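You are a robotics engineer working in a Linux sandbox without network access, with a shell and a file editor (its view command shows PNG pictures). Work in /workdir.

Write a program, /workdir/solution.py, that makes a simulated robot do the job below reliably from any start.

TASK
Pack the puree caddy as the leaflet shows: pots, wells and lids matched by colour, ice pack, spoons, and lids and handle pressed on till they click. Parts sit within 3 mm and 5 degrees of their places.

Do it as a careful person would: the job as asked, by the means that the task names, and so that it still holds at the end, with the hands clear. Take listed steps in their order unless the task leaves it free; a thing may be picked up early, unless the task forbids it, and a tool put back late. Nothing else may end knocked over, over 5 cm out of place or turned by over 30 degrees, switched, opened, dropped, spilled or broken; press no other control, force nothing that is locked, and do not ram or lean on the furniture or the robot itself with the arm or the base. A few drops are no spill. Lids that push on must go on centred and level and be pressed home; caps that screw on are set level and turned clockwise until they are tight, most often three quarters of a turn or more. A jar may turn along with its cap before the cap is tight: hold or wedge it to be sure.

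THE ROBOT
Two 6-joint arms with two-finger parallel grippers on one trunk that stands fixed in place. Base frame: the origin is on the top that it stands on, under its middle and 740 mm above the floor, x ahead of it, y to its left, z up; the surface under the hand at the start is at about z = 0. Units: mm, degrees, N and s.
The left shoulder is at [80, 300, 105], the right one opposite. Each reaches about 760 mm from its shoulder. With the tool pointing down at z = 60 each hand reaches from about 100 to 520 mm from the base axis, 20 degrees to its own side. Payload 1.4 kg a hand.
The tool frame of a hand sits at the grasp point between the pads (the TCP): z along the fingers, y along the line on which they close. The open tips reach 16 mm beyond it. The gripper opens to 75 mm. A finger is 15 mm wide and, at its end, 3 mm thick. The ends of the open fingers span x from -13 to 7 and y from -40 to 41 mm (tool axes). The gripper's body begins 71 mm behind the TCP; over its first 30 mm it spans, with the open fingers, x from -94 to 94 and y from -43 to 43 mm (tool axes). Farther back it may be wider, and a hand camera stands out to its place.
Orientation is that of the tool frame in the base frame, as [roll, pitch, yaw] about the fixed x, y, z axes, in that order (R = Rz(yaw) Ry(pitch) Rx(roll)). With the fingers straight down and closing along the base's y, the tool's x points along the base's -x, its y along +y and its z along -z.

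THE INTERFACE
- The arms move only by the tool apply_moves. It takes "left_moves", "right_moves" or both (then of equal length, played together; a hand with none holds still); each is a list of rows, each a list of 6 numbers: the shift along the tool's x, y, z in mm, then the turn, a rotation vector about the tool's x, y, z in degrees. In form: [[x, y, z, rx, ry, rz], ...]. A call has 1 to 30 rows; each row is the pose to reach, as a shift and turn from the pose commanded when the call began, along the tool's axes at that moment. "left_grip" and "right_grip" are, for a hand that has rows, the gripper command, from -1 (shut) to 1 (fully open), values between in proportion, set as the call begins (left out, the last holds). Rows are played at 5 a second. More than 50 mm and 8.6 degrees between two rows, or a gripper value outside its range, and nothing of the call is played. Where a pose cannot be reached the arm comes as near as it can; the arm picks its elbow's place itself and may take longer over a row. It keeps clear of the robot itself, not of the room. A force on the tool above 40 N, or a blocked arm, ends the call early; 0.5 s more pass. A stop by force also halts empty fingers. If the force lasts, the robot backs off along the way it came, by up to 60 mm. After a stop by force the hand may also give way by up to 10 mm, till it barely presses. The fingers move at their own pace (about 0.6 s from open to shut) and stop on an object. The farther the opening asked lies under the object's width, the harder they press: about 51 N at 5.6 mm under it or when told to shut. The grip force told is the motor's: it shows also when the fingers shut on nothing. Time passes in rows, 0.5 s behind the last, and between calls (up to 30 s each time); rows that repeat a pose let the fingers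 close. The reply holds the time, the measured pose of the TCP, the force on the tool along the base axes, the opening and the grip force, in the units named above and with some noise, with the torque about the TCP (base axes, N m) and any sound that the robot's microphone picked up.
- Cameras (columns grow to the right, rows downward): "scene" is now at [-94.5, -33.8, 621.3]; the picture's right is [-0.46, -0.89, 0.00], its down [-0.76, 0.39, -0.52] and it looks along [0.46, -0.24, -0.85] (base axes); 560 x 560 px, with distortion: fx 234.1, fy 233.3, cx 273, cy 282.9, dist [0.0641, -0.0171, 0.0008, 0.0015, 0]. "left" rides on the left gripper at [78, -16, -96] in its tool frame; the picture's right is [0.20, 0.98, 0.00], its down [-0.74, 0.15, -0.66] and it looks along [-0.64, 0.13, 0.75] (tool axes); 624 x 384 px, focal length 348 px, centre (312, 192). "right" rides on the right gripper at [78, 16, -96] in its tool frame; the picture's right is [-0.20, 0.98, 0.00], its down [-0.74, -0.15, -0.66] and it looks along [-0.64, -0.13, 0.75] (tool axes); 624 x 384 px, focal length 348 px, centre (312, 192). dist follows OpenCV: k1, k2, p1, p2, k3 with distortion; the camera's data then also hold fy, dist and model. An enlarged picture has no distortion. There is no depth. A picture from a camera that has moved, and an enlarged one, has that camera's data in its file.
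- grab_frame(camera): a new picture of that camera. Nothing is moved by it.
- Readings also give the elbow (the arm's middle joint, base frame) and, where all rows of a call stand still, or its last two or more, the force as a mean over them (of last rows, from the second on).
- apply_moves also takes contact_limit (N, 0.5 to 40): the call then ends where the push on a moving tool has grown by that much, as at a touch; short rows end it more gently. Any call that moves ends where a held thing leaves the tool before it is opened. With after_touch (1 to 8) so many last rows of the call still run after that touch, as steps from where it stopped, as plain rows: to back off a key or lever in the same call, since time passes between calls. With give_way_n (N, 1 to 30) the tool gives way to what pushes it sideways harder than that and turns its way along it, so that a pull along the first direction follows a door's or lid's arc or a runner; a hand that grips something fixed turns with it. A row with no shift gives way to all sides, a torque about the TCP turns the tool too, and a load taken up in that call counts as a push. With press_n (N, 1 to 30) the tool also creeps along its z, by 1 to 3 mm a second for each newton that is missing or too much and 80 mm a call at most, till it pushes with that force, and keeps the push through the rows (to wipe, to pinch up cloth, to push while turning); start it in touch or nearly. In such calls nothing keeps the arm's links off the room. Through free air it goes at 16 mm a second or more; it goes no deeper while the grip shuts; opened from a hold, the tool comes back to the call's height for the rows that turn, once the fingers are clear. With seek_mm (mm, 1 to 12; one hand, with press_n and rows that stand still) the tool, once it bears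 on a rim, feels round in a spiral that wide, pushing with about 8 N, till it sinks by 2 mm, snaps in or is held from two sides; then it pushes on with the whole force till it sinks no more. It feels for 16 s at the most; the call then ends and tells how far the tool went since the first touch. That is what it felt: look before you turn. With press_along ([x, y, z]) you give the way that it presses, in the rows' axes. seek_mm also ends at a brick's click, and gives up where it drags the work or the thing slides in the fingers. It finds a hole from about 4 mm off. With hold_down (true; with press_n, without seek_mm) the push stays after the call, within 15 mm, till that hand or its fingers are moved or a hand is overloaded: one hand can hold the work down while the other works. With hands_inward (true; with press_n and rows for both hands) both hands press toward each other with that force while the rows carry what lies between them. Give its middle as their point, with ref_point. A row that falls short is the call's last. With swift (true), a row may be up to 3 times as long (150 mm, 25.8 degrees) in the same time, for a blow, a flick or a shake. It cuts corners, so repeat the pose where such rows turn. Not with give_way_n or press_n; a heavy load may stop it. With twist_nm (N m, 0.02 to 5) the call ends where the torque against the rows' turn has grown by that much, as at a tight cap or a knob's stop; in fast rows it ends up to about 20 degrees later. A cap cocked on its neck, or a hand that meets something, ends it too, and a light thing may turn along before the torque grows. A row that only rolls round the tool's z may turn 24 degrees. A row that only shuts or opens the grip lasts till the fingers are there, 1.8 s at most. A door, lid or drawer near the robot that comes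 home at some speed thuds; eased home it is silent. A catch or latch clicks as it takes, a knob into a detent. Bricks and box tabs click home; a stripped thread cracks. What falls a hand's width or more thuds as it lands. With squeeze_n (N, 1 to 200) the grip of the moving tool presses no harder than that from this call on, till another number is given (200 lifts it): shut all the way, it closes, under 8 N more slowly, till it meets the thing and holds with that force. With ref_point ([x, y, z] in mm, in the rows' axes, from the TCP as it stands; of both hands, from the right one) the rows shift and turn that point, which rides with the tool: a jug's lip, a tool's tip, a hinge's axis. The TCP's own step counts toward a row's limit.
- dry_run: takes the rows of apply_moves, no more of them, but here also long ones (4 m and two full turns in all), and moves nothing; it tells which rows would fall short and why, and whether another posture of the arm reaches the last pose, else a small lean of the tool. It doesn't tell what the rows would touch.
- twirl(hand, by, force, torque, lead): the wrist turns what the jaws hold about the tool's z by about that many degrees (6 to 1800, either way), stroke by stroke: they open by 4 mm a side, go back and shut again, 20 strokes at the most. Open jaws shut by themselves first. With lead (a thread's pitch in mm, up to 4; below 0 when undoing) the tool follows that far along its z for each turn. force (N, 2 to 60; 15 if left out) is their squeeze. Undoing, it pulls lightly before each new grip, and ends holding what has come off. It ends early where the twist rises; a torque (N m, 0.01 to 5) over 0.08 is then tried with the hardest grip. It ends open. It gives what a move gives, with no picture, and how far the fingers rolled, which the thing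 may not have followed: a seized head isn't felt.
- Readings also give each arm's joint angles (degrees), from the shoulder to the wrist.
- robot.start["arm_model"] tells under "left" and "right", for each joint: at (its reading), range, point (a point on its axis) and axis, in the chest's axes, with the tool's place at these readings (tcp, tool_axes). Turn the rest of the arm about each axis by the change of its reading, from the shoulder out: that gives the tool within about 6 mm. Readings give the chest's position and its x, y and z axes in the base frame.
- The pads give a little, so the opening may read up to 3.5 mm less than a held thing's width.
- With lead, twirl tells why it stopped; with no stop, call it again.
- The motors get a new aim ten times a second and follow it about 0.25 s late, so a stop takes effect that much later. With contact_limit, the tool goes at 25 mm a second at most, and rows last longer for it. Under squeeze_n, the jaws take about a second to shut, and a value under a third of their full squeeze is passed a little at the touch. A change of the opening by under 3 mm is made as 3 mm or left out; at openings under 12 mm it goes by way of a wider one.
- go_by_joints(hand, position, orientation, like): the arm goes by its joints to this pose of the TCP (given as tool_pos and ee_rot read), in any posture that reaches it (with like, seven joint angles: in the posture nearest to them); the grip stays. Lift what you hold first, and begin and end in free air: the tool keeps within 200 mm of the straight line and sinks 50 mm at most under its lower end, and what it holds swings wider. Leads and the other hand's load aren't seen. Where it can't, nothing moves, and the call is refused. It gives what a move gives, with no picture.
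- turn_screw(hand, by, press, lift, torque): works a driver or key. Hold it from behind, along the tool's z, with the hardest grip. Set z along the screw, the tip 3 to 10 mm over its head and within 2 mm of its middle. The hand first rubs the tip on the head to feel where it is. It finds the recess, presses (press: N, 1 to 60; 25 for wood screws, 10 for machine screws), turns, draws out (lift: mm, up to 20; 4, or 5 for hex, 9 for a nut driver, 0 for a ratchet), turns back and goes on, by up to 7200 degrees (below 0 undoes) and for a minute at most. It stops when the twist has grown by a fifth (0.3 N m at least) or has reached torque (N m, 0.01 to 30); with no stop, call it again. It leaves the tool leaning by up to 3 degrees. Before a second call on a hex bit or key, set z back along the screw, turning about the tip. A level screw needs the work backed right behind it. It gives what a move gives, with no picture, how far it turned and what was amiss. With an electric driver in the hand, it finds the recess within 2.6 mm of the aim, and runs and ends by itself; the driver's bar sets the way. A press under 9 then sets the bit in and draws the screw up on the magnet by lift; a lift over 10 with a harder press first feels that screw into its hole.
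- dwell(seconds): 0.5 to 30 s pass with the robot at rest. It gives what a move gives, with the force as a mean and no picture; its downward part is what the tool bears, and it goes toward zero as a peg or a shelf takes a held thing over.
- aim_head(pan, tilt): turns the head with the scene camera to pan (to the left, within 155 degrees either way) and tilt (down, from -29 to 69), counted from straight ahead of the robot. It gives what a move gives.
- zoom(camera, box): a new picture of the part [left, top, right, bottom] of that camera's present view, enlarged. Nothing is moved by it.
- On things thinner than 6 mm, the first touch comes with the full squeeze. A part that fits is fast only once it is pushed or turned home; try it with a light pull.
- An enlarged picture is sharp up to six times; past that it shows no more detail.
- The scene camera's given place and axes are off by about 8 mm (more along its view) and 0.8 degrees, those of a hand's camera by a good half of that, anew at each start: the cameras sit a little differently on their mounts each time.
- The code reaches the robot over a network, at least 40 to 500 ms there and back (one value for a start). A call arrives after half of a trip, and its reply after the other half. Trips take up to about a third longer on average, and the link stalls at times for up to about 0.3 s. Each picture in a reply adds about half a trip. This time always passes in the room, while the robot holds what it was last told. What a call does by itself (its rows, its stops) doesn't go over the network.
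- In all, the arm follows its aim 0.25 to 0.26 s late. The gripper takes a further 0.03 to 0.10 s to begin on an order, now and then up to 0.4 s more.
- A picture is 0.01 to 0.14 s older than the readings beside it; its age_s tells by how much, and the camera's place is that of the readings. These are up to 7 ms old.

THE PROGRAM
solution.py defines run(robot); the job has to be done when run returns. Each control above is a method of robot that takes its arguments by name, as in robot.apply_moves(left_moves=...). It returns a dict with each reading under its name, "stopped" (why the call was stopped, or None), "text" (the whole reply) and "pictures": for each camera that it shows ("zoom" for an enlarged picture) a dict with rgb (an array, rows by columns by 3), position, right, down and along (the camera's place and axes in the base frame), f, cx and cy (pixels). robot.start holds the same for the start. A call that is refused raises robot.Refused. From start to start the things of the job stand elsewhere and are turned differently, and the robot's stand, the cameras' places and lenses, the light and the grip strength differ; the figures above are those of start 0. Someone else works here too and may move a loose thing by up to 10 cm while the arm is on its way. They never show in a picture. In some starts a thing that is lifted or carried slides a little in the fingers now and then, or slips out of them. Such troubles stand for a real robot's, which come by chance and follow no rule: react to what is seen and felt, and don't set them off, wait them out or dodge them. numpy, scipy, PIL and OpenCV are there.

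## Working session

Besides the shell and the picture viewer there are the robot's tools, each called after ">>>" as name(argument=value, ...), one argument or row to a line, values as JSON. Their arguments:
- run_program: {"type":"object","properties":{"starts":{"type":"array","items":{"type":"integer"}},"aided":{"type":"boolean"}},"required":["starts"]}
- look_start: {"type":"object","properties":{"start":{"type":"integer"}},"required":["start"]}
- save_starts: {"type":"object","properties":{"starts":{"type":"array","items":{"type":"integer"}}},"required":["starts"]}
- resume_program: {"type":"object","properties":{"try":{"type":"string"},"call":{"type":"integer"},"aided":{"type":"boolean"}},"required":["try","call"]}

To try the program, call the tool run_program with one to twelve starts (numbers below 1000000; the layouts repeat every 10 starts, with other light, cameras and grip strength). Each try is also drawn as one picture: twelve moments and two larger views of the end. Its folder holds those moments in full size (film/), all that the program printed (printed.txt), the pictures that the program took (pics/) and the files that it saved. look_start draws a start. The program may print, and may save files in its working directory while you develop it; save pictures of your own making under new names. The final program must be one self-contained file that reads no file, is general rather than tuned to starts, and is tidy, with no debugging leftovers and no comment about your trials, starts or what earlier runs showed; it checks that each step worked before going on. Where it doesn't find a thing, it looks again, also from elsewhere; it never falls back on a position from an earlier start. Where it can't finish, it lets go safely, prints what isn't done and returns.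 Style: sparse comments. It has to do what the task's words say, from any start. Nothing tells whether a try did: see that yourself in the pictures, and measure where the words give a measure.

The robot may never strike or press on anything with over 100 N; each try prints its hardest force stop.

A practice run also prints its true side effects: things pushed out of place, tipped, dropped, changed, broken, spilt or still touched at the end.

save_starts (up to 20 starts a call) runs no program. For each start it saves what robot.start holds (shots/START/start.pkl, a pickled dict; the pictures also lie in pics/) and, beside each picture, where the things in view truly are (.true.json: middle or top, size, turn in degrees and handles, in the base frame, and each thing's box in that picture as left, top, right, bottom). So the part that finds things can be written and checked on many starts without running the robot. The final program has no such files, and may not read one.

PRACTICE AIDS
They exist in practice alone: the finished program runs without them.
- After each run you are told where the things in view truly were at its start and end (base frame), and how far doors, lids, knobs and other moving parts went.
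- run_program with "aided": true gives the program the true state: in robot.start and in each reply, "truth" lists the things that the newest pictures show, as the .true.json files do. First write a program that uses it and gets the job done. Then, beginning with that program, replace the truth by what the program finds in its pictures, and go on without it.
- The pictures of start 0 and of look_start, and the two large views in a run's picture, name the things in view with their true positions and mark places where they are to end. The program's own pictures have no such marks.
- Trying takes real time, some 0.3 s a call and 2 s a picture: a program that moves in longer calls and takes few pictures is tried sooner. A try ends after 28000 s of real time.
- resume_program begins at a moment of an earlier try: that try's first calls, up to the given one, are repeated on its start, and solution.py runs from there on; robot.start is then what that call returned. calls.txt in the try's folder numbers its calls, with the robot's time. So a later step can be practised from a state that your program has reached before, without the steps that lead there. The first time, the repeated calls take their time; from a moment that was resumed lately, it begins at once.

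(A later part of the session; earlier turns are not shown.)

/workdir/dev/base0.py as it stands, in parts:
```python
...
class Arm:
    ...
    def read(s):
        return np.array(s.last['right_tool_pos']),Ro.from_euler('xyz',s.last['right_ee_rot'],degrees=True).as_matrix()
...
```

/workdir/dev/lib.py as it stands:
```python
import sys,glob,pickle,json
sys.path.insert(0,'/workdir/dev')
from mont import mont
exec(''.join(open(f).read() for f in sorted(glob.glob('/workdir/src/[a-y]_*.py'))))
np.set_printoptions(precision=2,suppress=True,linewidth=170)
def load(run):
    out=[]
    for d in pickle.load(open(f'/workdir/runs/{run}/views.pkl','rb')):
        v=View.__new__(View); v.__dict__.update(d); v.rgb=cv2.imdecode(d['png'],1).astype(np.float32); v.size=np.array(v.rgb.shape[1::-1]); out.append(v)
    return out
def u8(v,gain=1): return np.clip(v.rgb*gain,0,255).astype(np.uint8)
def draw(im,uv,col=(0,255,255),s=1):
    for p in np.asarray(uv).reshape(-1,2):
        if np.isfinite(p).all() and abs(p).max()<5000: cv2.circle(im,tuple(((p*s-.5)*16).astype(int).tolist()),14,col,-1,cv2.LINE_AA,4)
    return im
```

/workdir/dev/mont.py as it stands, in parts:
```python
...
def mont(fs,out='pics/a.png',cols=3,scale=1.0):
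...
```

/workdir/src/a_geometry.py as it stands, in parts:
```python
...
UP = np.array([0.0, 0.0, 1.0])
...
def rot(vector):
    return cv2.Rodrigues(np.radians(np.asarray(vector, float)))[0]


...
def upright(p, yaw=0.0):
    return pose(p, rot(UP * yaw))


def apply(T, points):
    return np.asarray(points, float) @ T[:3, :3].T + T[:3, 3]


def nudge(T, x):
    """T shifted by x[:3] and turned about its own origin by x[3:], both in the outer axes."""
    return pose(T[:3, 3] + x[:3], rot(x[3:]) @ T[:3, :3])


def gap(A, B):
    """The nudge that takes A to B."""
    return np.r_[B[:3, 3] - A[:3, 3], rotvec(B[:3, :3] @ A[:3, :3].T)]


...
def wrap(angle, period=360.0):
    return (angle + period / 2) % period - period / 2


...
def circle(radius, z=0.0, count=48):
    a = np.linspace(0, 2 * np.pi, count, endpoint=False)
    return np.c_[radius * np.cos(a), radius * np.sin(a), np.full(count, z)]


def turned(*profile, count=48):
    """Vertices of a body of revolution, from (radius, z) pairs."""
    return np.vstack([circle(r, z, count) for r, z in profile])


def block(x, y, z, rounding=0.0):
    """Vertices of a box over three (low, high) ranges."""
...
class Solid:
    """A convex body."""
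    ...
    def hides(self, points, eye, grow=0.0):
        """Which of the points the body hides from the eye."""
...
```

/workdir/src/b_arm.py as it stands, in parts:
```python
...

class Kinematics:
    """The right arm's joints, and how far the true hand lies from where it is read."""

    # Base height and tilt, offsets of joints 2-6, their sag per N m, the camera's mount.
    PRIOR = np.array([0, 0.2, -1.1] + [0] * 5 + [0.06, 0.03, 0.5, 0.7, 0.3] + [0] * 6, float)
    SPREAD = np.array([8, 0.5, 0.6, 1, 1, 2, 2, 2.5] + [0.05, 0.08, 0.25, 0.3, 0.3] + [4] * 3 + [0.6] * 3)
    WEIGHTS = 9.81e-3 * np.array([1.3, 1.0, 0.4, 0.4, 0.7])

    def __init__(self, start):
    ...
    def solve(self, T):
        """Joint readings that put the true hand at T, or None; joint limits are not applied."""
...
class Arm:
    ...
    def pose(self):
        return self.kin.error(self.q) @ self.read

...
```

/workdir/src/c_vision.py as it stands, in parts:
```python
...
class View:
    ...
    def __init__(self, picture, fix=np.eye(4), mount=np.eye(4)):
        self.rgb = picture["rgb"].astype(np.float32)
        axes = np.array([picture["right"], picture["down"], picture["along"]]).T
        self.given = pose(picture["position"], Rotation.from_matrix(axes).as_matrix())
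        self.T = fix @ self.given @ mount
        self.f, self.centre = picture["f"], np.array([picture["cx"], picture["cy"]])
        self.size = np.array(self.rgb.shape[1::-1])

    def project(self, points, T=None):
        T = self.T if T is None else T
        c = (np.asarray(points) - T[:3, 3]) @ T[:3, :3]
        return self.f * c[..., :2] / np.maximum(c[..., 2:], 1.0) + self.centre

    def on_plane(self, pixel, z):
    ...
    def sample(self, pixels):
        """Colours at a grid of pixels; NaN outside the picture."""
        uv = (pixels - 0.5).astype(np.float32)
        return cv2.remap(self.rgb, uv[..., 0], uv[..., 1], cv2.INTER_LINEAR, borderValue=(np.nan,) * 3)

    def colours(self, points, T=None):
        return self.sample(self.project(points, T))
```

View /workdir/start0/pics/000_scene.png

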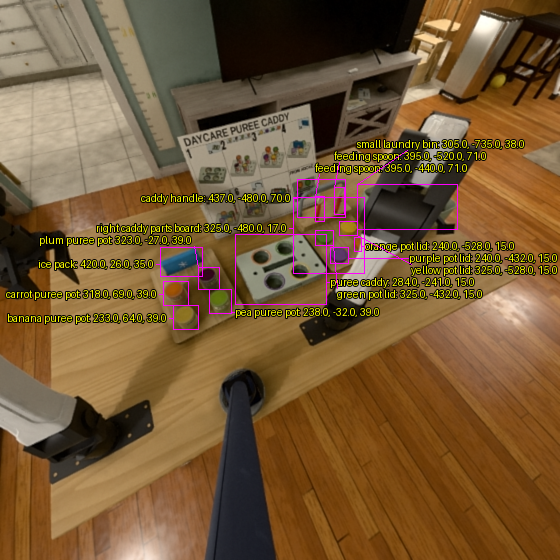

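```bash
cd /workdir && cat dev/mont.py && python3 -c "
import sys; sys.path.insert(0,'dev')
from lib import *
vs=load('009_start0')
for v in vs: print(v.tag,v.size,round(v.f))
for k,t in vs[0].tr.items(): print(k,{a:b for a,b in t.items() if a not in('name','box')})
mont([u8(v) for v in vs[5:15]],3,0.8,'pics/a.png')
"
```

```text
import sys
from PIL import Image, ImageDraw
def mont(fs,out='pics/a.png',cols=3,scale=1.0):
    ims=[Image.open(f).convert('RGB') if isinstance(f,str) else Image.fromarray(f) for f in fs]
    ims=[i.resize((int(i.width*scale),int(i.height*scale)),Image.LANCZOS) for i in ims]
    w=max(i.width for i in ims)
    rows=[ims[k:k+cols] for k in range(0,len(ims),cols)]
    H=sum(max(i.height for i in r) for r in rows)
    im=Image.new('RGB',(w*min(cols,len(ims)),H));y=0;k=0
    for r in rows:
        for j,i in enumerate(r):
            im.paste(i,(j*w,y))
            if isinstance(fs[k],str): ImageDraw.Draw(im).text((j*w+3,y+3),fs[k].split('/')[-1],fill=(0,255,255))
            k+=1
        y+=max(i.height for i in r)
    im.save('/workdir/'+out)
if __name__=='__main__':
    mont(sys.argv[3:],cols=int(sys.argv[1]),scale=float(sys.argv[2]))
s ice pack [560 560] 1396
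s pea puree pot [560 560] 1395
s banana puree pot [560 560] 1401
s carrot puree pot [560 560] 1397
s left [560 560] 770
pea puree pot [624 384] 348
pea puree potz [624 384] 835
banana puree pot [624 384] 348
banana puree potz [624 384] 835
carrot puree pot [624 384] 348
carrot puree potz [624 384] 835
plum puree pot [624 384] 348
plum puree potz [624 384] 835
ice a [624 384] 348
ice az [624 384] 835
ice b [624 384] 348
ice bz [624 384] 835
s right caddy parts board [560 560] 1404
s caddy handle [560 560] 1410
s feeding spoon [560 560] 1410
s right [560 560] 914
purple pot lid [624 384] 348
purple pot lidz [624 384] 835
orange pot lid [624 384] 348
orange pot lidz [624 384] 835
yellow pot lid [624 384] 348
yellow pot lidz [624 384] 835
green pot lid [624 384] 348
green pot lidz [624 384] 835
spoon a [624 384] 348
spoon az [624 384] 636
spoon b [624 384] 348
spoon bz [624 384] 636
spoon c [624 384] 348
spoon cz [624 384] 636
spoon d [624 384] 348
spoon dz [624 384] 636
spoon e [624 384] 348
spoon ez [624 384] 636
spoon f [624 384] 348
spoon fz [624 384] 636
puree caddy {'centre': [284.0, -241.0, 15.0], 'size': [236.0, 170.0, 30.0], 'yaw': -91.0, 'tilt': 0, 'foot_top_z': [0.0, 30.0]}
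carrot puree pot {'centre': [318.0, 69.0, 39.0], 'size': [50.0, 50.0, 50.0], 'yaw': -112.0, 'tilt': 0, 'foot_top_z': [14.0, 64.0]}
pea puree pot {'centre': [238.0, -32.0, 39.0], 'size': [50.0, 50.0, 50.0], 'yaw': -92.0, 'tilt': 0, 'foot_top_z': [14.0, 64.0]}
plum puree pot {'centre': [323.0, -27.0, 39.0], 'size': [50.0, 50.0, 50.0], 'yaw': -72.0, 'tilt': 0, 'foot_top_z': [14.0, 64.0]}
banana puree pot {'centre': [233.0, 64.0, 39.0], 'size': [50.0, 50.0, 50.0], 'yaw': -52.0, 'tilt': 0, 'foot_top_z': [14.0, 64.0]}
ice pack {'centre': [420.0, 26.0, 35.0], 'size': [110.0, 19.0, 62.0], 'yaw': -87.0, 'tilt': 0, 'foot_top_z': [4.0, 66.0]}
feeding spoon {'centre': [395.0, -440.0, 71.0], 'size': [22.0, 13.0, 119.0], 'yaw': -90.0, 'tilt': 0, 'foot_top_z': [11.0, 130.0]}
feeding spoon2 {'centre': [395.0, -520.0, 71.0], 'size': [22.0, 13.0, 119.0], 'yaw': -90.0, 'tilt': 0, 'foot_top_z': [11.0, 130.0]}
orange pot lid {'centre': [240.0, -528.0, 15.0], 'size': [56.0, 56.0, 12.0], 'yaw': -90.0, 'tilt': 0, 'foot_top_z': [9.0, 21.0]}
green pot lid {'centre': [325.0, -432.0, 15.0], 'size': [56.0, 56.0, 12.0], 'yaw': -90.0, 'tilt': 0, 'foot_top_z': [9.0, 21.0]}
purple pot lid {'centre': [240.0, -432.0, 15.0], 'size': [56.0, 56.0, 12.0], 'yaw': -90.0, 'tilt': 0, 'foot_top_z': [9.0, 21.0]}
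yellow pot lid {'centre': [325.0, -528.0, 15.0], 'size': [56.0, 56.0, 12.0], 'yaw': -90.0, 'tilt': 0, 'foot_top_z': [9.0, 21.0]}
caddy handle {'centre': [437.0, -480.0, 70.0], 'size': [183.0, 19.0, 114.0], 'yaw': -90.0, 'tilt': 0, 'foot_top_z': [13.0, 127.0]}
right caddy parts board {'centre': [325.0, -480.0, 17.0], 'size': [200.0, 260.0, 33.0], 'yaw': -90.0, 'tilt': 0, 'foot_top_z': [0.0, 33.0]}
small laundry bin {'centre': [305.0, -735.0, 38.0], 'size': [230.0, 210.0, 75.0], 'yaw': -90.0, 'tilt': 0, 'foot_top_z': [0.0, 75.0]}
orange t-shirt {'centre': [317.0, -742.0, 33.0], 'corners': [[362.0, -815.0, 13.0], [401.0, -708.0, 21.0], [259.0, -660.0, 7.0], [211.0, -795.0, 9.0]], 'top_z': 97.0, 'own_corners': [[262.0, -773.0, 6.0], [273.0, -707.0, 6.0], [298.0, -658.0, 8.0], [345.0, -766.0, 5.0]], 'lies_open': 0.21, 'neck': [317.0, -680.0, 31.0]}Traceback (most recent call last):
  File "<string>", line 7, in <module>
    mont([u8(v) for v in vs[5:15]],3,0.8,'pics/a.png')
    ~~~~^^^^^^^^^^^^^^^^^^^^^^^^^^^^^^^^^^^^^^^^^^^^^^
  File "/workdir/dev/mont.py", line 5, in mont
    ims=[i.resize((int(i.width*scale),int(i.height*scale)),Image.LANCZOS) for i in ims]
                   ~~~^^^^^^^^^^^^^^^
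ValueError: invalid literal for int() with base 10: 'pics/a.pngpics/a.pngpics/a.pngpics/a.pngpics/a.pngpics/a.pngpics/a.pngpics/a.pngpics/a.pngpics/a.pngpics/a.pngpics/a.pngpics/a.pngpics/a.pngpics/a.pngpics/a.pngpics/a.pngpics/a.pngpics/a.pngpics/a.pn
```

```bash
cd /workdir && python3 -c "
import sys; sys.path.insert(0,'dev')
from lib import *
vs=load('009_start0')
mont([u8(v) for v in vs[5:17]],'pics/a.png',3,0.9)
mont([u8(v) for v in vs[21:41] if v.tag.endswith('z') or v.tag in('purple pot lid','spoon f')],'pics/b.png',3,0.9)
"; ls pics | head -50
```

```text
a.png
b.png
```

View /workdir/pics/a.png

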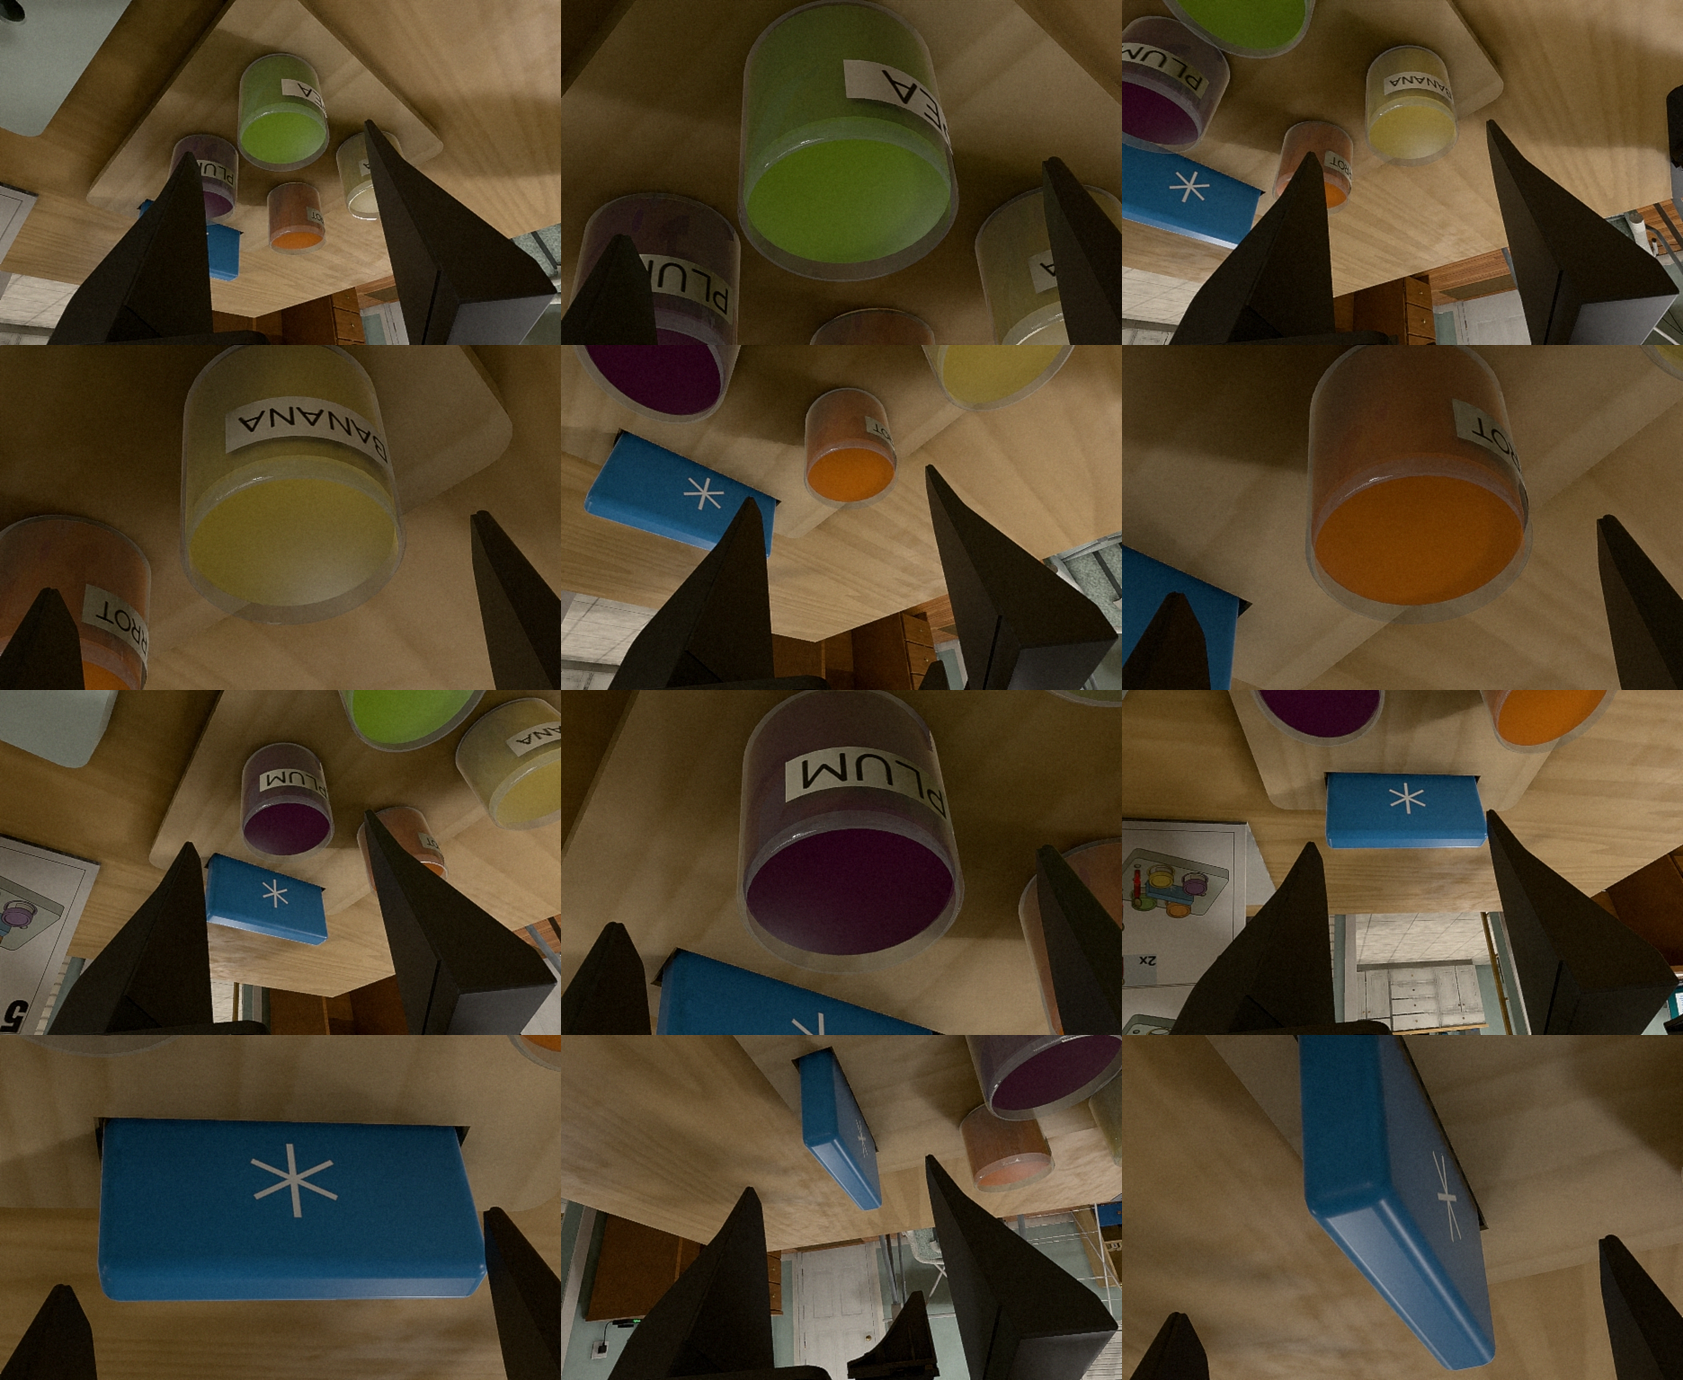

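View /workdir/pics/b.png

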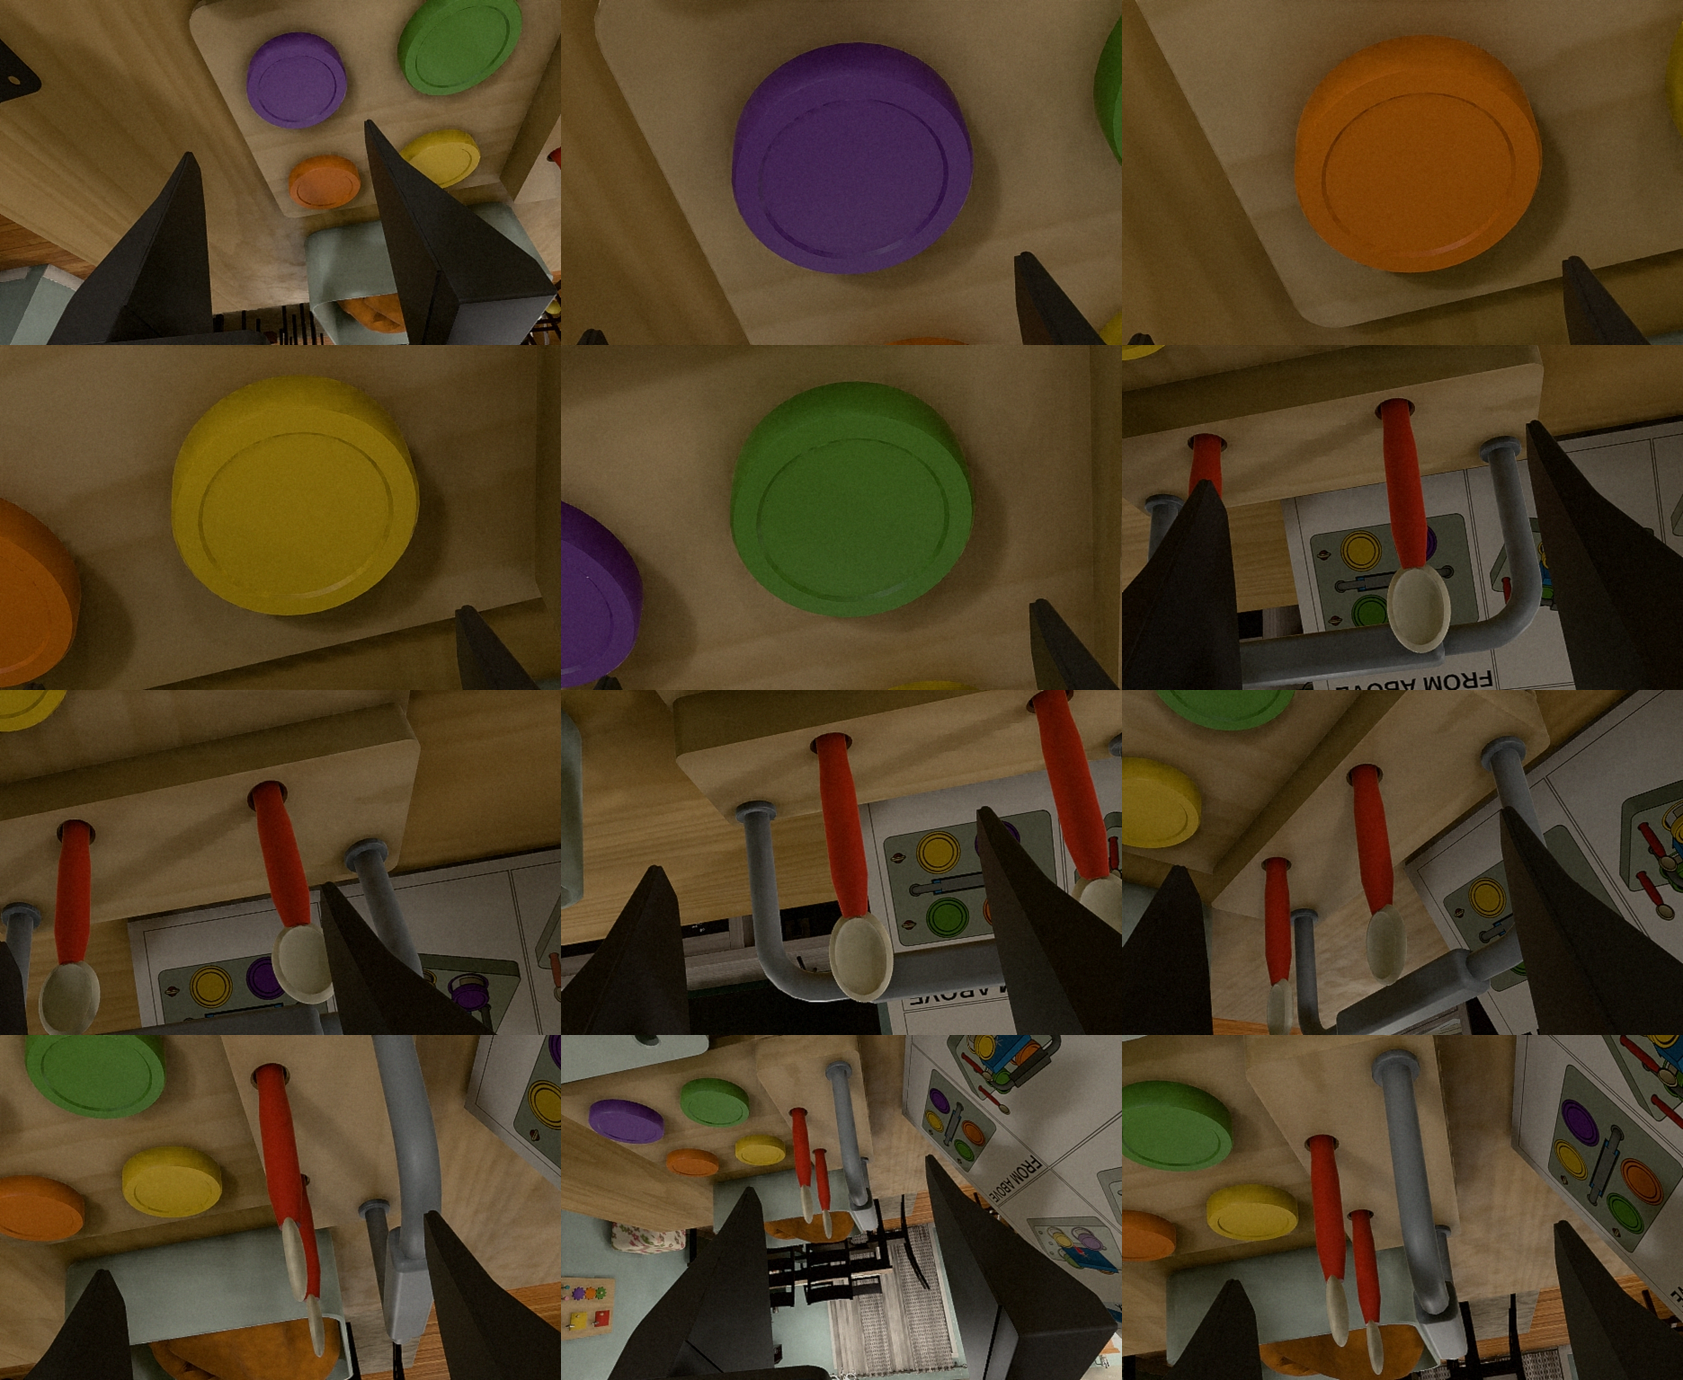

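```bash
cd /workdir && cat > /tmp/t1.py <<'E'
import sys; sys.path.insert(0,'/workdir/dev')
from lib import *
for run in ('009_start0','009_start4','007_start1','007_start9'):
    vs=load(run); print(run)
    def P(v,n): 
        t=v.tr[n]; return v.W@upright(t['centre'][:2]+[t['foot_top_z'][0]],t['yaw'])
    def hsv(v,pts):
        c=v.colours(np.array(pts)[None])/v.white
        c=c[:,~np.isnan(c[0,:,0])]
        if not c.size: return None
        return cv2.cvtColor(np.median(c,1)[None].astype(np.float32),cv2.COLOR_RGB2HSV)[0,0]
    for v in vs:
        if not hasattr(v,'white'): continue
        if v.tag.endswith('potz'):
            n=v.tag[:-1]; T=P(v,n); d=v.T[:3,3]-T[:3,3]; d[2]=0; d/=norm(d); s=np.cross(UP,d)
            print(n,hsv(v,apply(T,circle(10,44))),hsv(v,[T[:3,3]+d*23+UP*z+s*k for z in (4,7,10) for k in (-5,0,5)]),hsv(v,[T[:3,3]+d*10+UP*z+s*k for z in (4,7,10) for k in (-21,21)]), 'label',hsv(v,apply(T,[[25*np.sin(a),-25*np.cos(a),z] for a in np.radians(np.arange(-30,31,4)) for z in (21,23,30,32)])))
        if v.tag in('spoon az','spoon cz','spoon fz','s caddy handle'):
            T=P(v,'caddy handle'); S=P(v,'feeding spoon')
            print(v.tag,hsv(v,apply(T,[[-82,0,z] for z in range(30,80,4)])),hsv(v,apply(T,[[82,0,z] for z in range(30,80,4)])),hsv(v,apply(T,[[x,0,105] for x in range(-30,30,4)])),'bowl',hsv(v,apply(S,[[0,0,z] for z in range(98,112,2)])),'red',hsv(v,apply(S,[[0,0,z] for z in range(40,70,2)])))
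E
python3 /tmp/t1.py
```

```text
009_start0
pea puree pot [73.08  0.79  0.63] [59.6   0.64  0.38] [49.37  0.58  0.5 ] label [37.73  0.35  0.55]
banana puree pot [41.8   0.6   0.79] [41.46  0.68  0.48] [37.55  0.55  0.54] label [31.65  0.34  0.68]
carrot puree pot [29.48  0.97  0.82] [26.57  0.74  0.42] [32.15  0.58  0.48] label [30.84  0.63  0.52]
plum puree pot [330.04   0.78   0.3 ] [22.89  0.52  0.33] [27.67  0.48  0.5 ] label [21.52  0.47  0.34]
s caddy handle [339.84   0.08   1.1 ] [33.8   0.86  0.06] [19.2   0.23  0.26] bowl [25.57  0.24  0.25] red [21.87  0.28  0.25]
spoon az [33.34  0.31  0.29] [28.75  0.8   0.12] [30.29  0.15  0.31] bowl [34.67  0.29  0.65] red [9.61 0.98 0.57]
spoon cz None [47.01  0.17  0.35] [19.01  0.17  0.36] bowl [40.92  0.51  0.32] red [11.25  0.98  0.64]
spoon fz [255.35   0.07   0.64] [287.69   0.04   0.51] [284.93   0.07   0.95] bowl [28.01  0.18  0.99] red [9.29 0.94 0.88]
009_start4
pea puree pot [73.21  0.8   0.66] [62.56  0.58  0.44] [46.51  0.45  0.54] label [35.33  0.25  0.7 ]
banana puree pot [44.63  0.64  0.76] [39.81  0.62  0.56] [36.74  0.57  0.56] label [30.06  0.3   0.74]
carrot puree pot [30.49  0.97  0.86] [27.86  0.66  0.49] [34.99  0.39  0.54] label [29.01  0.56  0.56]
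plum puree pot [327.4    0.8    0.27] [23.88  0.46  0.3 ] [31.71  0.39  0.49] label [29.13  0.39  0.34]
s caddy handle [276.99   0.08   1.33] [52.93  0.8   0.02] [357.55   0.03   0.35] bowl [48.43  0.18  0.22] red [50.45  0.25  0.21]
spoon az [34.35  0.26  0.38] [40.04  0.45  0.15] [34.17  0.1   0.41] bowl [36.34  0.27  0.8 ] red [12.83  0.98  0.72]
spoon cz None [42.3   0.11  0.36] [43.45  0.09  0.36] bowl [42.95  0.88  0.11] red [12.5   0.98  0.67]
007_start1
007_start9
```

```bash
cd /workdir && python3 - <<'E'
s=open('src/c_vision.py').read()
s+='''
# Hue, its spread and the saturation range, as seen against the caddy's deck.
TINTS = {"orange": (29, 8, 0.8, 2), "yellow": (45, 7, 0.62, 2), "green": (88, 24, 0.35, 2), "purple": (280, 40, 0.25, 2),
         "carrot": (29, 8, 0.78, 2), "banana": (44, 7, 0.5, 2), "pea": (74, 13, 0.55, 2), "plum": (326, 25, 0.5, 2),
         "blue": (208, 35, 0.2, 2), "red": (8, 13, 0.7, 2), "grey": (0, 1e3, -1, 0.3)}


def likeness(colours, tint):
    """How much white-balanced colours look like a tint, from 0 to 1."""
    hue, spread, low, high = TINTS[tint]
    hsv = cv2.cvtColor(np.nan_to_num(colours).astype(np.float32), cv2.COLOR_RGB2HSV)
    within = np.clip(np.minimum(hsv[..., 1] - low, high - hsv[..., 1]) / 0.3 + 0.5, 0, 1)
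    return np.exp(-(wrap(hsv[..., 0] - hue) / spread) ** 2) * within * np.clip(hsv[..., 2] / 0.06 - 0.5, 0, 1)


class Look:
    """How a part shows: the union of convex pieces, each with a tint, or else their overlap."""

    def __init__(self, pieces, overlap=False):
        self.pieces, self.overlap = pieces, overlap

    def outline(self, view, T, spacing=2.0):
        """Per piece: points of the part on the outline, the outward normals in the picture, the tint."""
        rims = []
        for vertices, _ in self.pieces:
            uv = view.project(apply(T, vertices))
            order = cv2.convexHull(uv.astype(np.float32), returnPoints=False)[:, 0]
            side = np.roll(uv[order], -1, 0) - uv[order]
            length = norm(side, axis=1) + 1e-9
            rims.append((vertices[order], uv[order], length, side[:, ::-1] * [1, -1] / length[:, None]))
        for k, (corners, uv, length, normals) in enumerate(rims):
            ends = np.r_[0, np.cumsum(length)]
            scale = view.scale(apply(T, corners.mean(0)))
            s = np.linspace(0, ends[-1], int(np.clip(ends[-1] / scale / spacing, 8, 200)), endpoint=False)
            i = np.searchsorted(ends, s, "right") - 1
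            t = ((s - ends[i]) / length[i])[:, None]
            points = corners[i] * (1 - t) + corners[(i + 1) % len(corners)] * t
            pixels = view.project(apply(T, points))
            keep = np.ones(len(s), bool)
            for _, other, _, outward in rims[:k] + rims[k + 1:]:
                outside = (pixels @ outward.T - (other * outward).sum(1)).max(1) / scale
                keep &= outside < 0 if self.overlap else outside > 0.5
            if self.pieces[k][1] and keep.any():
                yield points[keep], normals[i][keep], self.pieces[k][1]


def edge_points(view, look, T, reach, screens):
    """Visible points of the outline, their normals and the pixels where an edge of the right colour shows."""
    found = [np.zeros((0, 8))]
    for points, normals, tint in look.outline(view, T):
        world = apply(T, points)
        pixels = view.project(world)
        keep = ((pixels > 4) & (pixels < view.size - 4)).all(1) & ((world - view.T[:3, 3]) @ view.T[:3, 2] > 20)
        for solid, where in screens + view.screens:
            keep &= ~solid.hides(apply(inv(where), world), apply(inv(where), view.T[:3, 3]), 1.0)
        if not keep.any():
            continue
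        points, normals, pixels = points[keep], normals[keep], pixels[keep]
        step = max(view.scale(world.mean(0)) * 0.2, 0.5)
        half = int(reach * view.scale(world.mean(0)) / step) + 7
        line = pixels[:, None] + normals[:, None] * (np.arange(-half, half + 1) * step)[:, None]
        along = (normals[:, ::-1] * [1, -1])[:, None] * step
        c = np.mean([view.sample(line + k * along) for k in (-3, -1.5, 0, 1.5, 3)], axis=0) / view.white
        alike = likeness(gaussian_filter1d(c, 1.2, axis=1), tint)
        slope = np.nan_to_num(norm(gaussian_filter1d(c, 1.3, axis=1, order=1), axis=2))[:, 4:-4]
        drop = np.clip(alike[:, :-8] - alike[:, 8:], 0, 1) + (0.3 * alike[:, :-8] if tint == "grey" else 0)
        score = drop * np.sqrt(slope)
        score[:, 1:-1] *= (slope[:, 1:-1] >= slope[:, :-2]) & (slope[:, 1:-1] > slope[:, 2:])
        rows, j = np.arange(len(c)), score[:, 1:-1].argmax(1) + 1
        a, b, d = (slope[rows, j + k] for k in (-1, 0, 1))
        offset = (j + 4 - half + 0.5 * (a - d) / np.minimum(a - 2 * b + d, -1e-9)) * step
        offset[(score[rows, j] < 0.015) | (drop[rows, j] < 0.12)] = np.nan
        found.append(np.c_[points, normals, pixels + normals * offset[:, None], view.scale(world[keep])])
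    found = np.vstack(found)
    return found[:, :3], found[:, 3:5], found[:, 5:7], found[:, 7]


def fit_outline(views, look, T, spread, frame=None, reach=5.0, screens=()):
    """Moves a part onto its outline in the views, by nudges of the given spread in a frame's axes.

    Returns its pose, the share of the visible outline that was found there, and how long that is.
    """
    frame = pose(T[:3, 3]) if frame is None else frame
    free = np.flatnonzero(spread)
    basis = np.eye(6)[free] * np.array(spread, float)[free, None]
    local, x = inv(frame) @ T, np.zeros(len(free))

    def placed(x):
        return frame @ pose((x @ basis)[:3], rot((x @ basis)[3:])) @ local

    def misses(x):
        P = placed(x)
        return np.concatenate([((v.project(apply(P, points)) - pixels) * normals).sum(1) / scale
                               for v, (points, normals, pixels, scale) in zip(views, edges)])

    for r in (reach, reach * 0.7, max(reach * 0.4, 1.5), 1.5):
        edges = [edge_points(v, look, placed(x), r, list(screens)) for v in views]
        trust = np.concatenate([np.full(len(e[0]), v.trust) for v, e in zip(views, edges)])
        for soft in (r / 2, r / 3, r / 5, r / 5):
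            miss = misses(x)
            J = np.nan_to_num(np.array([misses(x + 1e-3 * e) - miss for e in np.eye(len(x))]).T * 1e3)
            w = np.nan_to_num(trust / (1 + (miss / soft) ** 2) ** 2) / max(soft, 0.5) ** 2
            x = x - np.linalg.solve(J.T * w @ J + np.eye(len(x)), J.T * w @ np.nan_to_num(miss) + x)
    good = abs(misses(x)) < np.where(trust < 1, 1.2, 0.7)
    return placed(x), good.sum() / max(len(good), 1), 2.0 * good.sum()

'''
s=s.replace('''        self.size = np.array(self.rgb.shape[1::-1])
''','''        self.size = np.array(self.rgb.shape[1::-1])
        self.white, self.screens, self.trust = np.ones(3), [], 1.0

    def scale(self, points):
        """Pixels to the millimetre."""
        return self.f / np.maximum((points - self.T[:3, 3]) @ self.T[:3, 2], 20)
''')
open('src/c_vision.py','w').write(s)
s=open('src/b_arm.py').read()
s=s.replace('''class Kinematics:''','''FINGER = [(16, -12, 6, 3), (-2, -32, 6, 9), (-20, -60, 7, 15), (-46, -92, 7, 23), (-70, -94, 7, 25)]
FINGERS = [Solid(np.array([[x, side * y, z] for z, a, b, thick in FINGER[i:i + 3] for x in (a, b) for y in (0, thick)], float))
           for side in (1, -1) for i in (0, 2)]
PALM = Solid(block((-94, 7), (-45, 45), (-150, -58)))
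CAMERA = Solid(block((68, 102), (-1, 33), (-121, -87)))


def hand_solids(T, width):
    sides = [T @ pose([0, side * width / 2, 0]) for side in (1, 1, -1, -1)]
    return list(zip(FINGERS, sides)) + [(PALM, T), (CAMERA, T)]


class Kinematics:''',1)
open('src/b_arm.py','w').write(s)
s=open('dev/lib.py').read()
s=s.replace("out.append(v)","v.trust=0.3 if v.size[0]==560 else 1.0; v.screens=hand_solids(v.hand,v.width)[:5] if hasattr(v,'hand') else []; out.append(v)")
s+='''
def true_pose(v,n):
    t=v.tr[n]; return v.W@upright(t['centre'][:2]+[t['foot_top_z'][0]],t['yaw'])
def overlay(v,look,T,screens=(),reach=1.5,gain=1.5,im=None):
    im=u8(v,gain) if im is None else im
    p,n,px,sc=edge_points(v,look,T,reach,list(screens))
    draw(im,v.project(apply(T,p)),(0,255,255)); draw(im,px,(255,0,255)); return im
'''
open('dev/lib.py','w').write(s)
E
cat > /tmp/t2.py <<'E'
import sys; sys.path.insert(0,'/workdir/dev')
from lib import *
import time
vs=load('009_start0')+load('009_start4')
def dims(items,make,x0,free=[1,1,0,0,0,0]):
    x=np.array(x0,float)
    Ts=[T for v,T,t,s in items]
    for it in range(4):
        Ts=[fit_outline([v],make(x,t),T0,np.array(free)*3,reach=2.5,screens=s)[0] for v,T0,t,s in items]
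        E=[edge_points(v,make(x,t),T,1.5,s) for (v,_,t,s),T in zip(items,Ts)]
        def res(y):
            out=[]
            for k,((v,T0,t,s),T,(p,n,px,sc)) in enumerate(zip(items,Ts,E)):
                T=nudge(T,np.r_[y[len(x)+2*k:len(x)+2*k+2],0,0,0,0])
                look=make(y[:len(x)],t); ok=np.isfinite(px[:,0])
                D=[]
                for vert,tt in look.pieces:
                    uv=v.project(apply(T,vert)); h=ConvexHull(uv).equations
                    D.append((px[ok]@h[:,:2].T+h[:,2]).max(1)/sc[ok])
                out.append((np.max(D,0) if look.overlap else np.min(D,0))/.25/2); out.append(gap(T0,T)[:2]/.7)
            out.append((y[:len(x)]-x0)/3)
            return np.concatenate(out)
        y=least_squares(res,np.r_[x,np.zeros(2*len(items))],loss='soft_l1',max_nfev=8).x; x=y[:len(x)]
    print('dims',x)
    ims=[]
    for v,T0,t,s in items:
        t0=time.time(); T,sh,n=fit_outline([v],make(x,t),nudge(T0,np.r_[2,-2,0,0,0,0]),np.array(free)*10,screens=s); dt=time.time()-t0
        T6,_,_=fit_outline([v],make(x,t),T0,[5,5,5,5,5,5*free[5]],screens=s)
        print(v.tag,gap(T0,T),round(sh,2),n,'6dof',gap(T0,T6),round(dt,3))
        ims.append(overlay(v,make(x,t),T,s))
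    return ims
if __name__=='__main__':
    pot=lambda x,t: Look([(circle(x[0],x[1]),t),(circle(x[2],50),t)],True)
    ims=dims([(v,true_pose(v,v.tag[:-1]),v.tag.split()[0],[]) for v in vs if v.tag.endswith('potz')],pot,[23,44,23])
    lid=lambda x,t: Look([(turned((x[0],0),(x[0],x[1]),(x[2],12)),t)])
    ims+=dims([(v,true_pose(v,v.tag[:-1]),v.tag.split()[0],[]) for v in vs if v.tag.endswith('lidz')],lid,[28,10,27])
    mont(ims[:4]+ims[8:12],'pics/a.png',4,0.75)
E
python3 /tmp/t2.py
```

```text
dims [23.8  43.85 22.94]
pea puree potz [-1.27 -0.11  0.    0.    0.    0.  ] 0.84 98.0 6dof [-1.43 -0.16  0.32  0.19 -0.08  0.  ] 0.008
banana puree potz [-2.8 -1.   0.   0.   0.   0. ] 0.81 94.0 6dof [-2.42 -0.62 -0.34  0.12 -0.23 -0.  ] 0.008
carrot puree potz [-3.64  0.39  0.    0.    0.    0.  ] 1.0 116.0 6dof [-3.47  0.57 -0.12  0.12 -0.1   0.  ] 0.008
plum puree potz [-1.36  0.61  0.    0.    0.    0.  ] 0.84 96.0 6dof [-1.38  0.56  0.27  0.15 -0.17 -0.  ] 0.008
pea puree potz [-2.3   0.01  0.    0.    0.    0.  ] 0.95 110.0 6dof [-2.3   0.01  0.03  0.03 -0.03  0.  ] 0.008
banana puree potz [-3.68 -0.25  0.    0.    0.    0.  ] 0.9 104.0 6dof [-2.95  0.64 -1.05  0.06 -0.23  0.  ] 0.008
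carrot puree potz [-4.1 -0.4  0.   0.   0.   0. ] 1.0 118.0 6dof [-3.54  0.32 -1.01 -0.06  0.05  0.  ] 0.008
plum puree potz [-2.17  0.86  0.    0.    0.    0.  ] 0.88 104.0 6dof [-2.03  0.94 -0.06  0.06 -0.11  0.  ] 0.008
dims [27.93 10.4  27.13]
purple pot lidz [ 2.19 -0.27  0.    0.    0.    0.  ] 1.0 176.0 6dof [ 2.21 -0.24  0.06 -0.1  -0.16 -0.  ] 0.007
orange pot lidz [3.58 0.66 0.   0.   0.   0.  ] 1.0 176.0 6dof [ 3.57  0.64 -0.06  0.25  0.04 -0.  ] 0.007
yellow pot lidz [3.29 1.58 0.   0.   0.   0.  ] 1.0 176.0 6dof [ 3.29  1.54 -0.1   0.26 -0.04 -0.  ] 0.007
green pot lidz [2.11 1.09 0.   0.   0.   0.  ] 0.95 168.0 6dof [ 2.1   1.03 -0.07 -0.31 -0.04  0.  ] 0.007
purple pot lidz [ 1.98 -0.82  0.    0.    0.    0.  ] 1.0 178.0 6dof [ 2.02 -0.64  0.35 -0.18 -0.23  0.  ] 0.007
orange pot lidz [3.66 0.24 0.   0.   0.   0.  ] 1.0 178.0 6dof [ 3.67  0.27  0.04  0.2  -0.02 -0.  ] 0.007
yellow pot lidz [3.35 1.85 0.   0.   0.   0.  ] 0.99 176.0 6dof [ 3.37  1.97  0.18  0.34 -0.08 -0.  ] 0.007
green pot lidz [1.88 1.24 0.   0.   0.   0.  ] 0.98 174.0 6dof [ 1.87  1.15 -0.11 -0.5  -0.07 -0.  ] 0.007
```

```bash
cd /workdir && cat > /tmp/t3.py <<'E'
import sys; sys.path.insert(0,'/tmp')
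from t2 import *
floor=lambda z:[(Solid(block((-900,900),(-900,900),(-50,z))),np.eye(4))]
ice=lambda x,t: Look([(block((-x[0],x[0]),(-x[1],x[1]),(0,x[2]),x[3]),'blue')])
ims=dims([(v,true_pose(v,'ice pack'),'',floor(14)) for v in vs if v.tag in('ice az','ice bz','carrot puree pot','s ice pack')],ice,[55,9.5,62,3],[1,1,0,0,0,1])
mont(ims[:4],'pics/b.png',4,0.75)
# rectified pictures of the spoon and handle
out=[]
for v in vs:
    if v.tag in('spoon az','spoon cz','spoon ez','spoon bz'):
        T=true_pose(v,'feeding spoon2' if v.tag=='spoon cz' else 'feeding spoon')
        if v.tag=='spoon ez': T=T@upright([0,0,0],90)
        x,z=np.meshgrid(np.arange(-20,20,1/6),np.arange(125,10,-1/6))
        im=np.clip(np.nan_to_num(v.colours(apply(T,np.dstack([x,0*x,z]))))*1.8,0,255).astype(np.uint8)
        for zz in range(20,125,10): cv2.line(im,(0,(125-zz)*6),(20,(125-zz)*6),(0,255,255),1); cv2.putText(im,str(zz),(22,(125-zz)*6+4),0,.4,(0,255,255))
        for xx in range(-15,16,5): cv2.line(im,((xx+20)*6,0),((xx+20)*6,12),(0,255,255),1)
        out.append(im)
mont(out,'pics/c.png',8,1)
mont(['pics/a.png','pics/b.png','pics/c.png'],'pics/a.png',1,1)
E
python3 /tmp/t3.py
```

```text
dims [55.14  9.9  60.2   4.77]
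s ice pack [-0.16  2.66  0.    0.    0.    0.81] 1.0 202.0 6dof [ 0.57  1.66 -0.3  -1.31 -0.52 -0.45] 0.008
carrot puree pot [ 0.14  2.46  0.    0.    0.   -0.17] 0.93 130.0 6dof [-2.3   1.94  1.45 -0.62  0.09 -1.5 ] 0.008
ice az [-1.24  2.19  0.    0.    0.    0.59] 0.91 170.0 6dof [-1.16  1.96  0.24 -0.45 -0.65  0.05] 0.009
ice bz [-2.12  2.53  0.    0.    0.    0.31] 0.96 148.0 6dof [-1.55  5.33 -1.33  0.44  0.07  0.73] 0.008
s ice pack [-0.46  2.4   0.    0.    0.    0.44] 1.0 202.0 6dof [-1.51  2.32  1.68 -0.11 -0.58  0.29] 0.007
carrot puree pot [-1.37  1.35  0.    0.    0.   -0.31] 0.92 136.0 6dof [-1.62  1.22  0.08 -0.22  0.14 -0.66] 0.008
ice az [-3.2   2.32  0.    0.    0.    0.66] 0.94 170.0 6dof [-1.53  2.33 -0.28 -0.13 -1.46  0.27] 0.008
ice bz [-2.61  1.62  0.    0.    0.   -0.21] 1.0 158.0 6dof [-1.94  5.18 -1.94  0.36  0.3   0.4 ] 0.008
```

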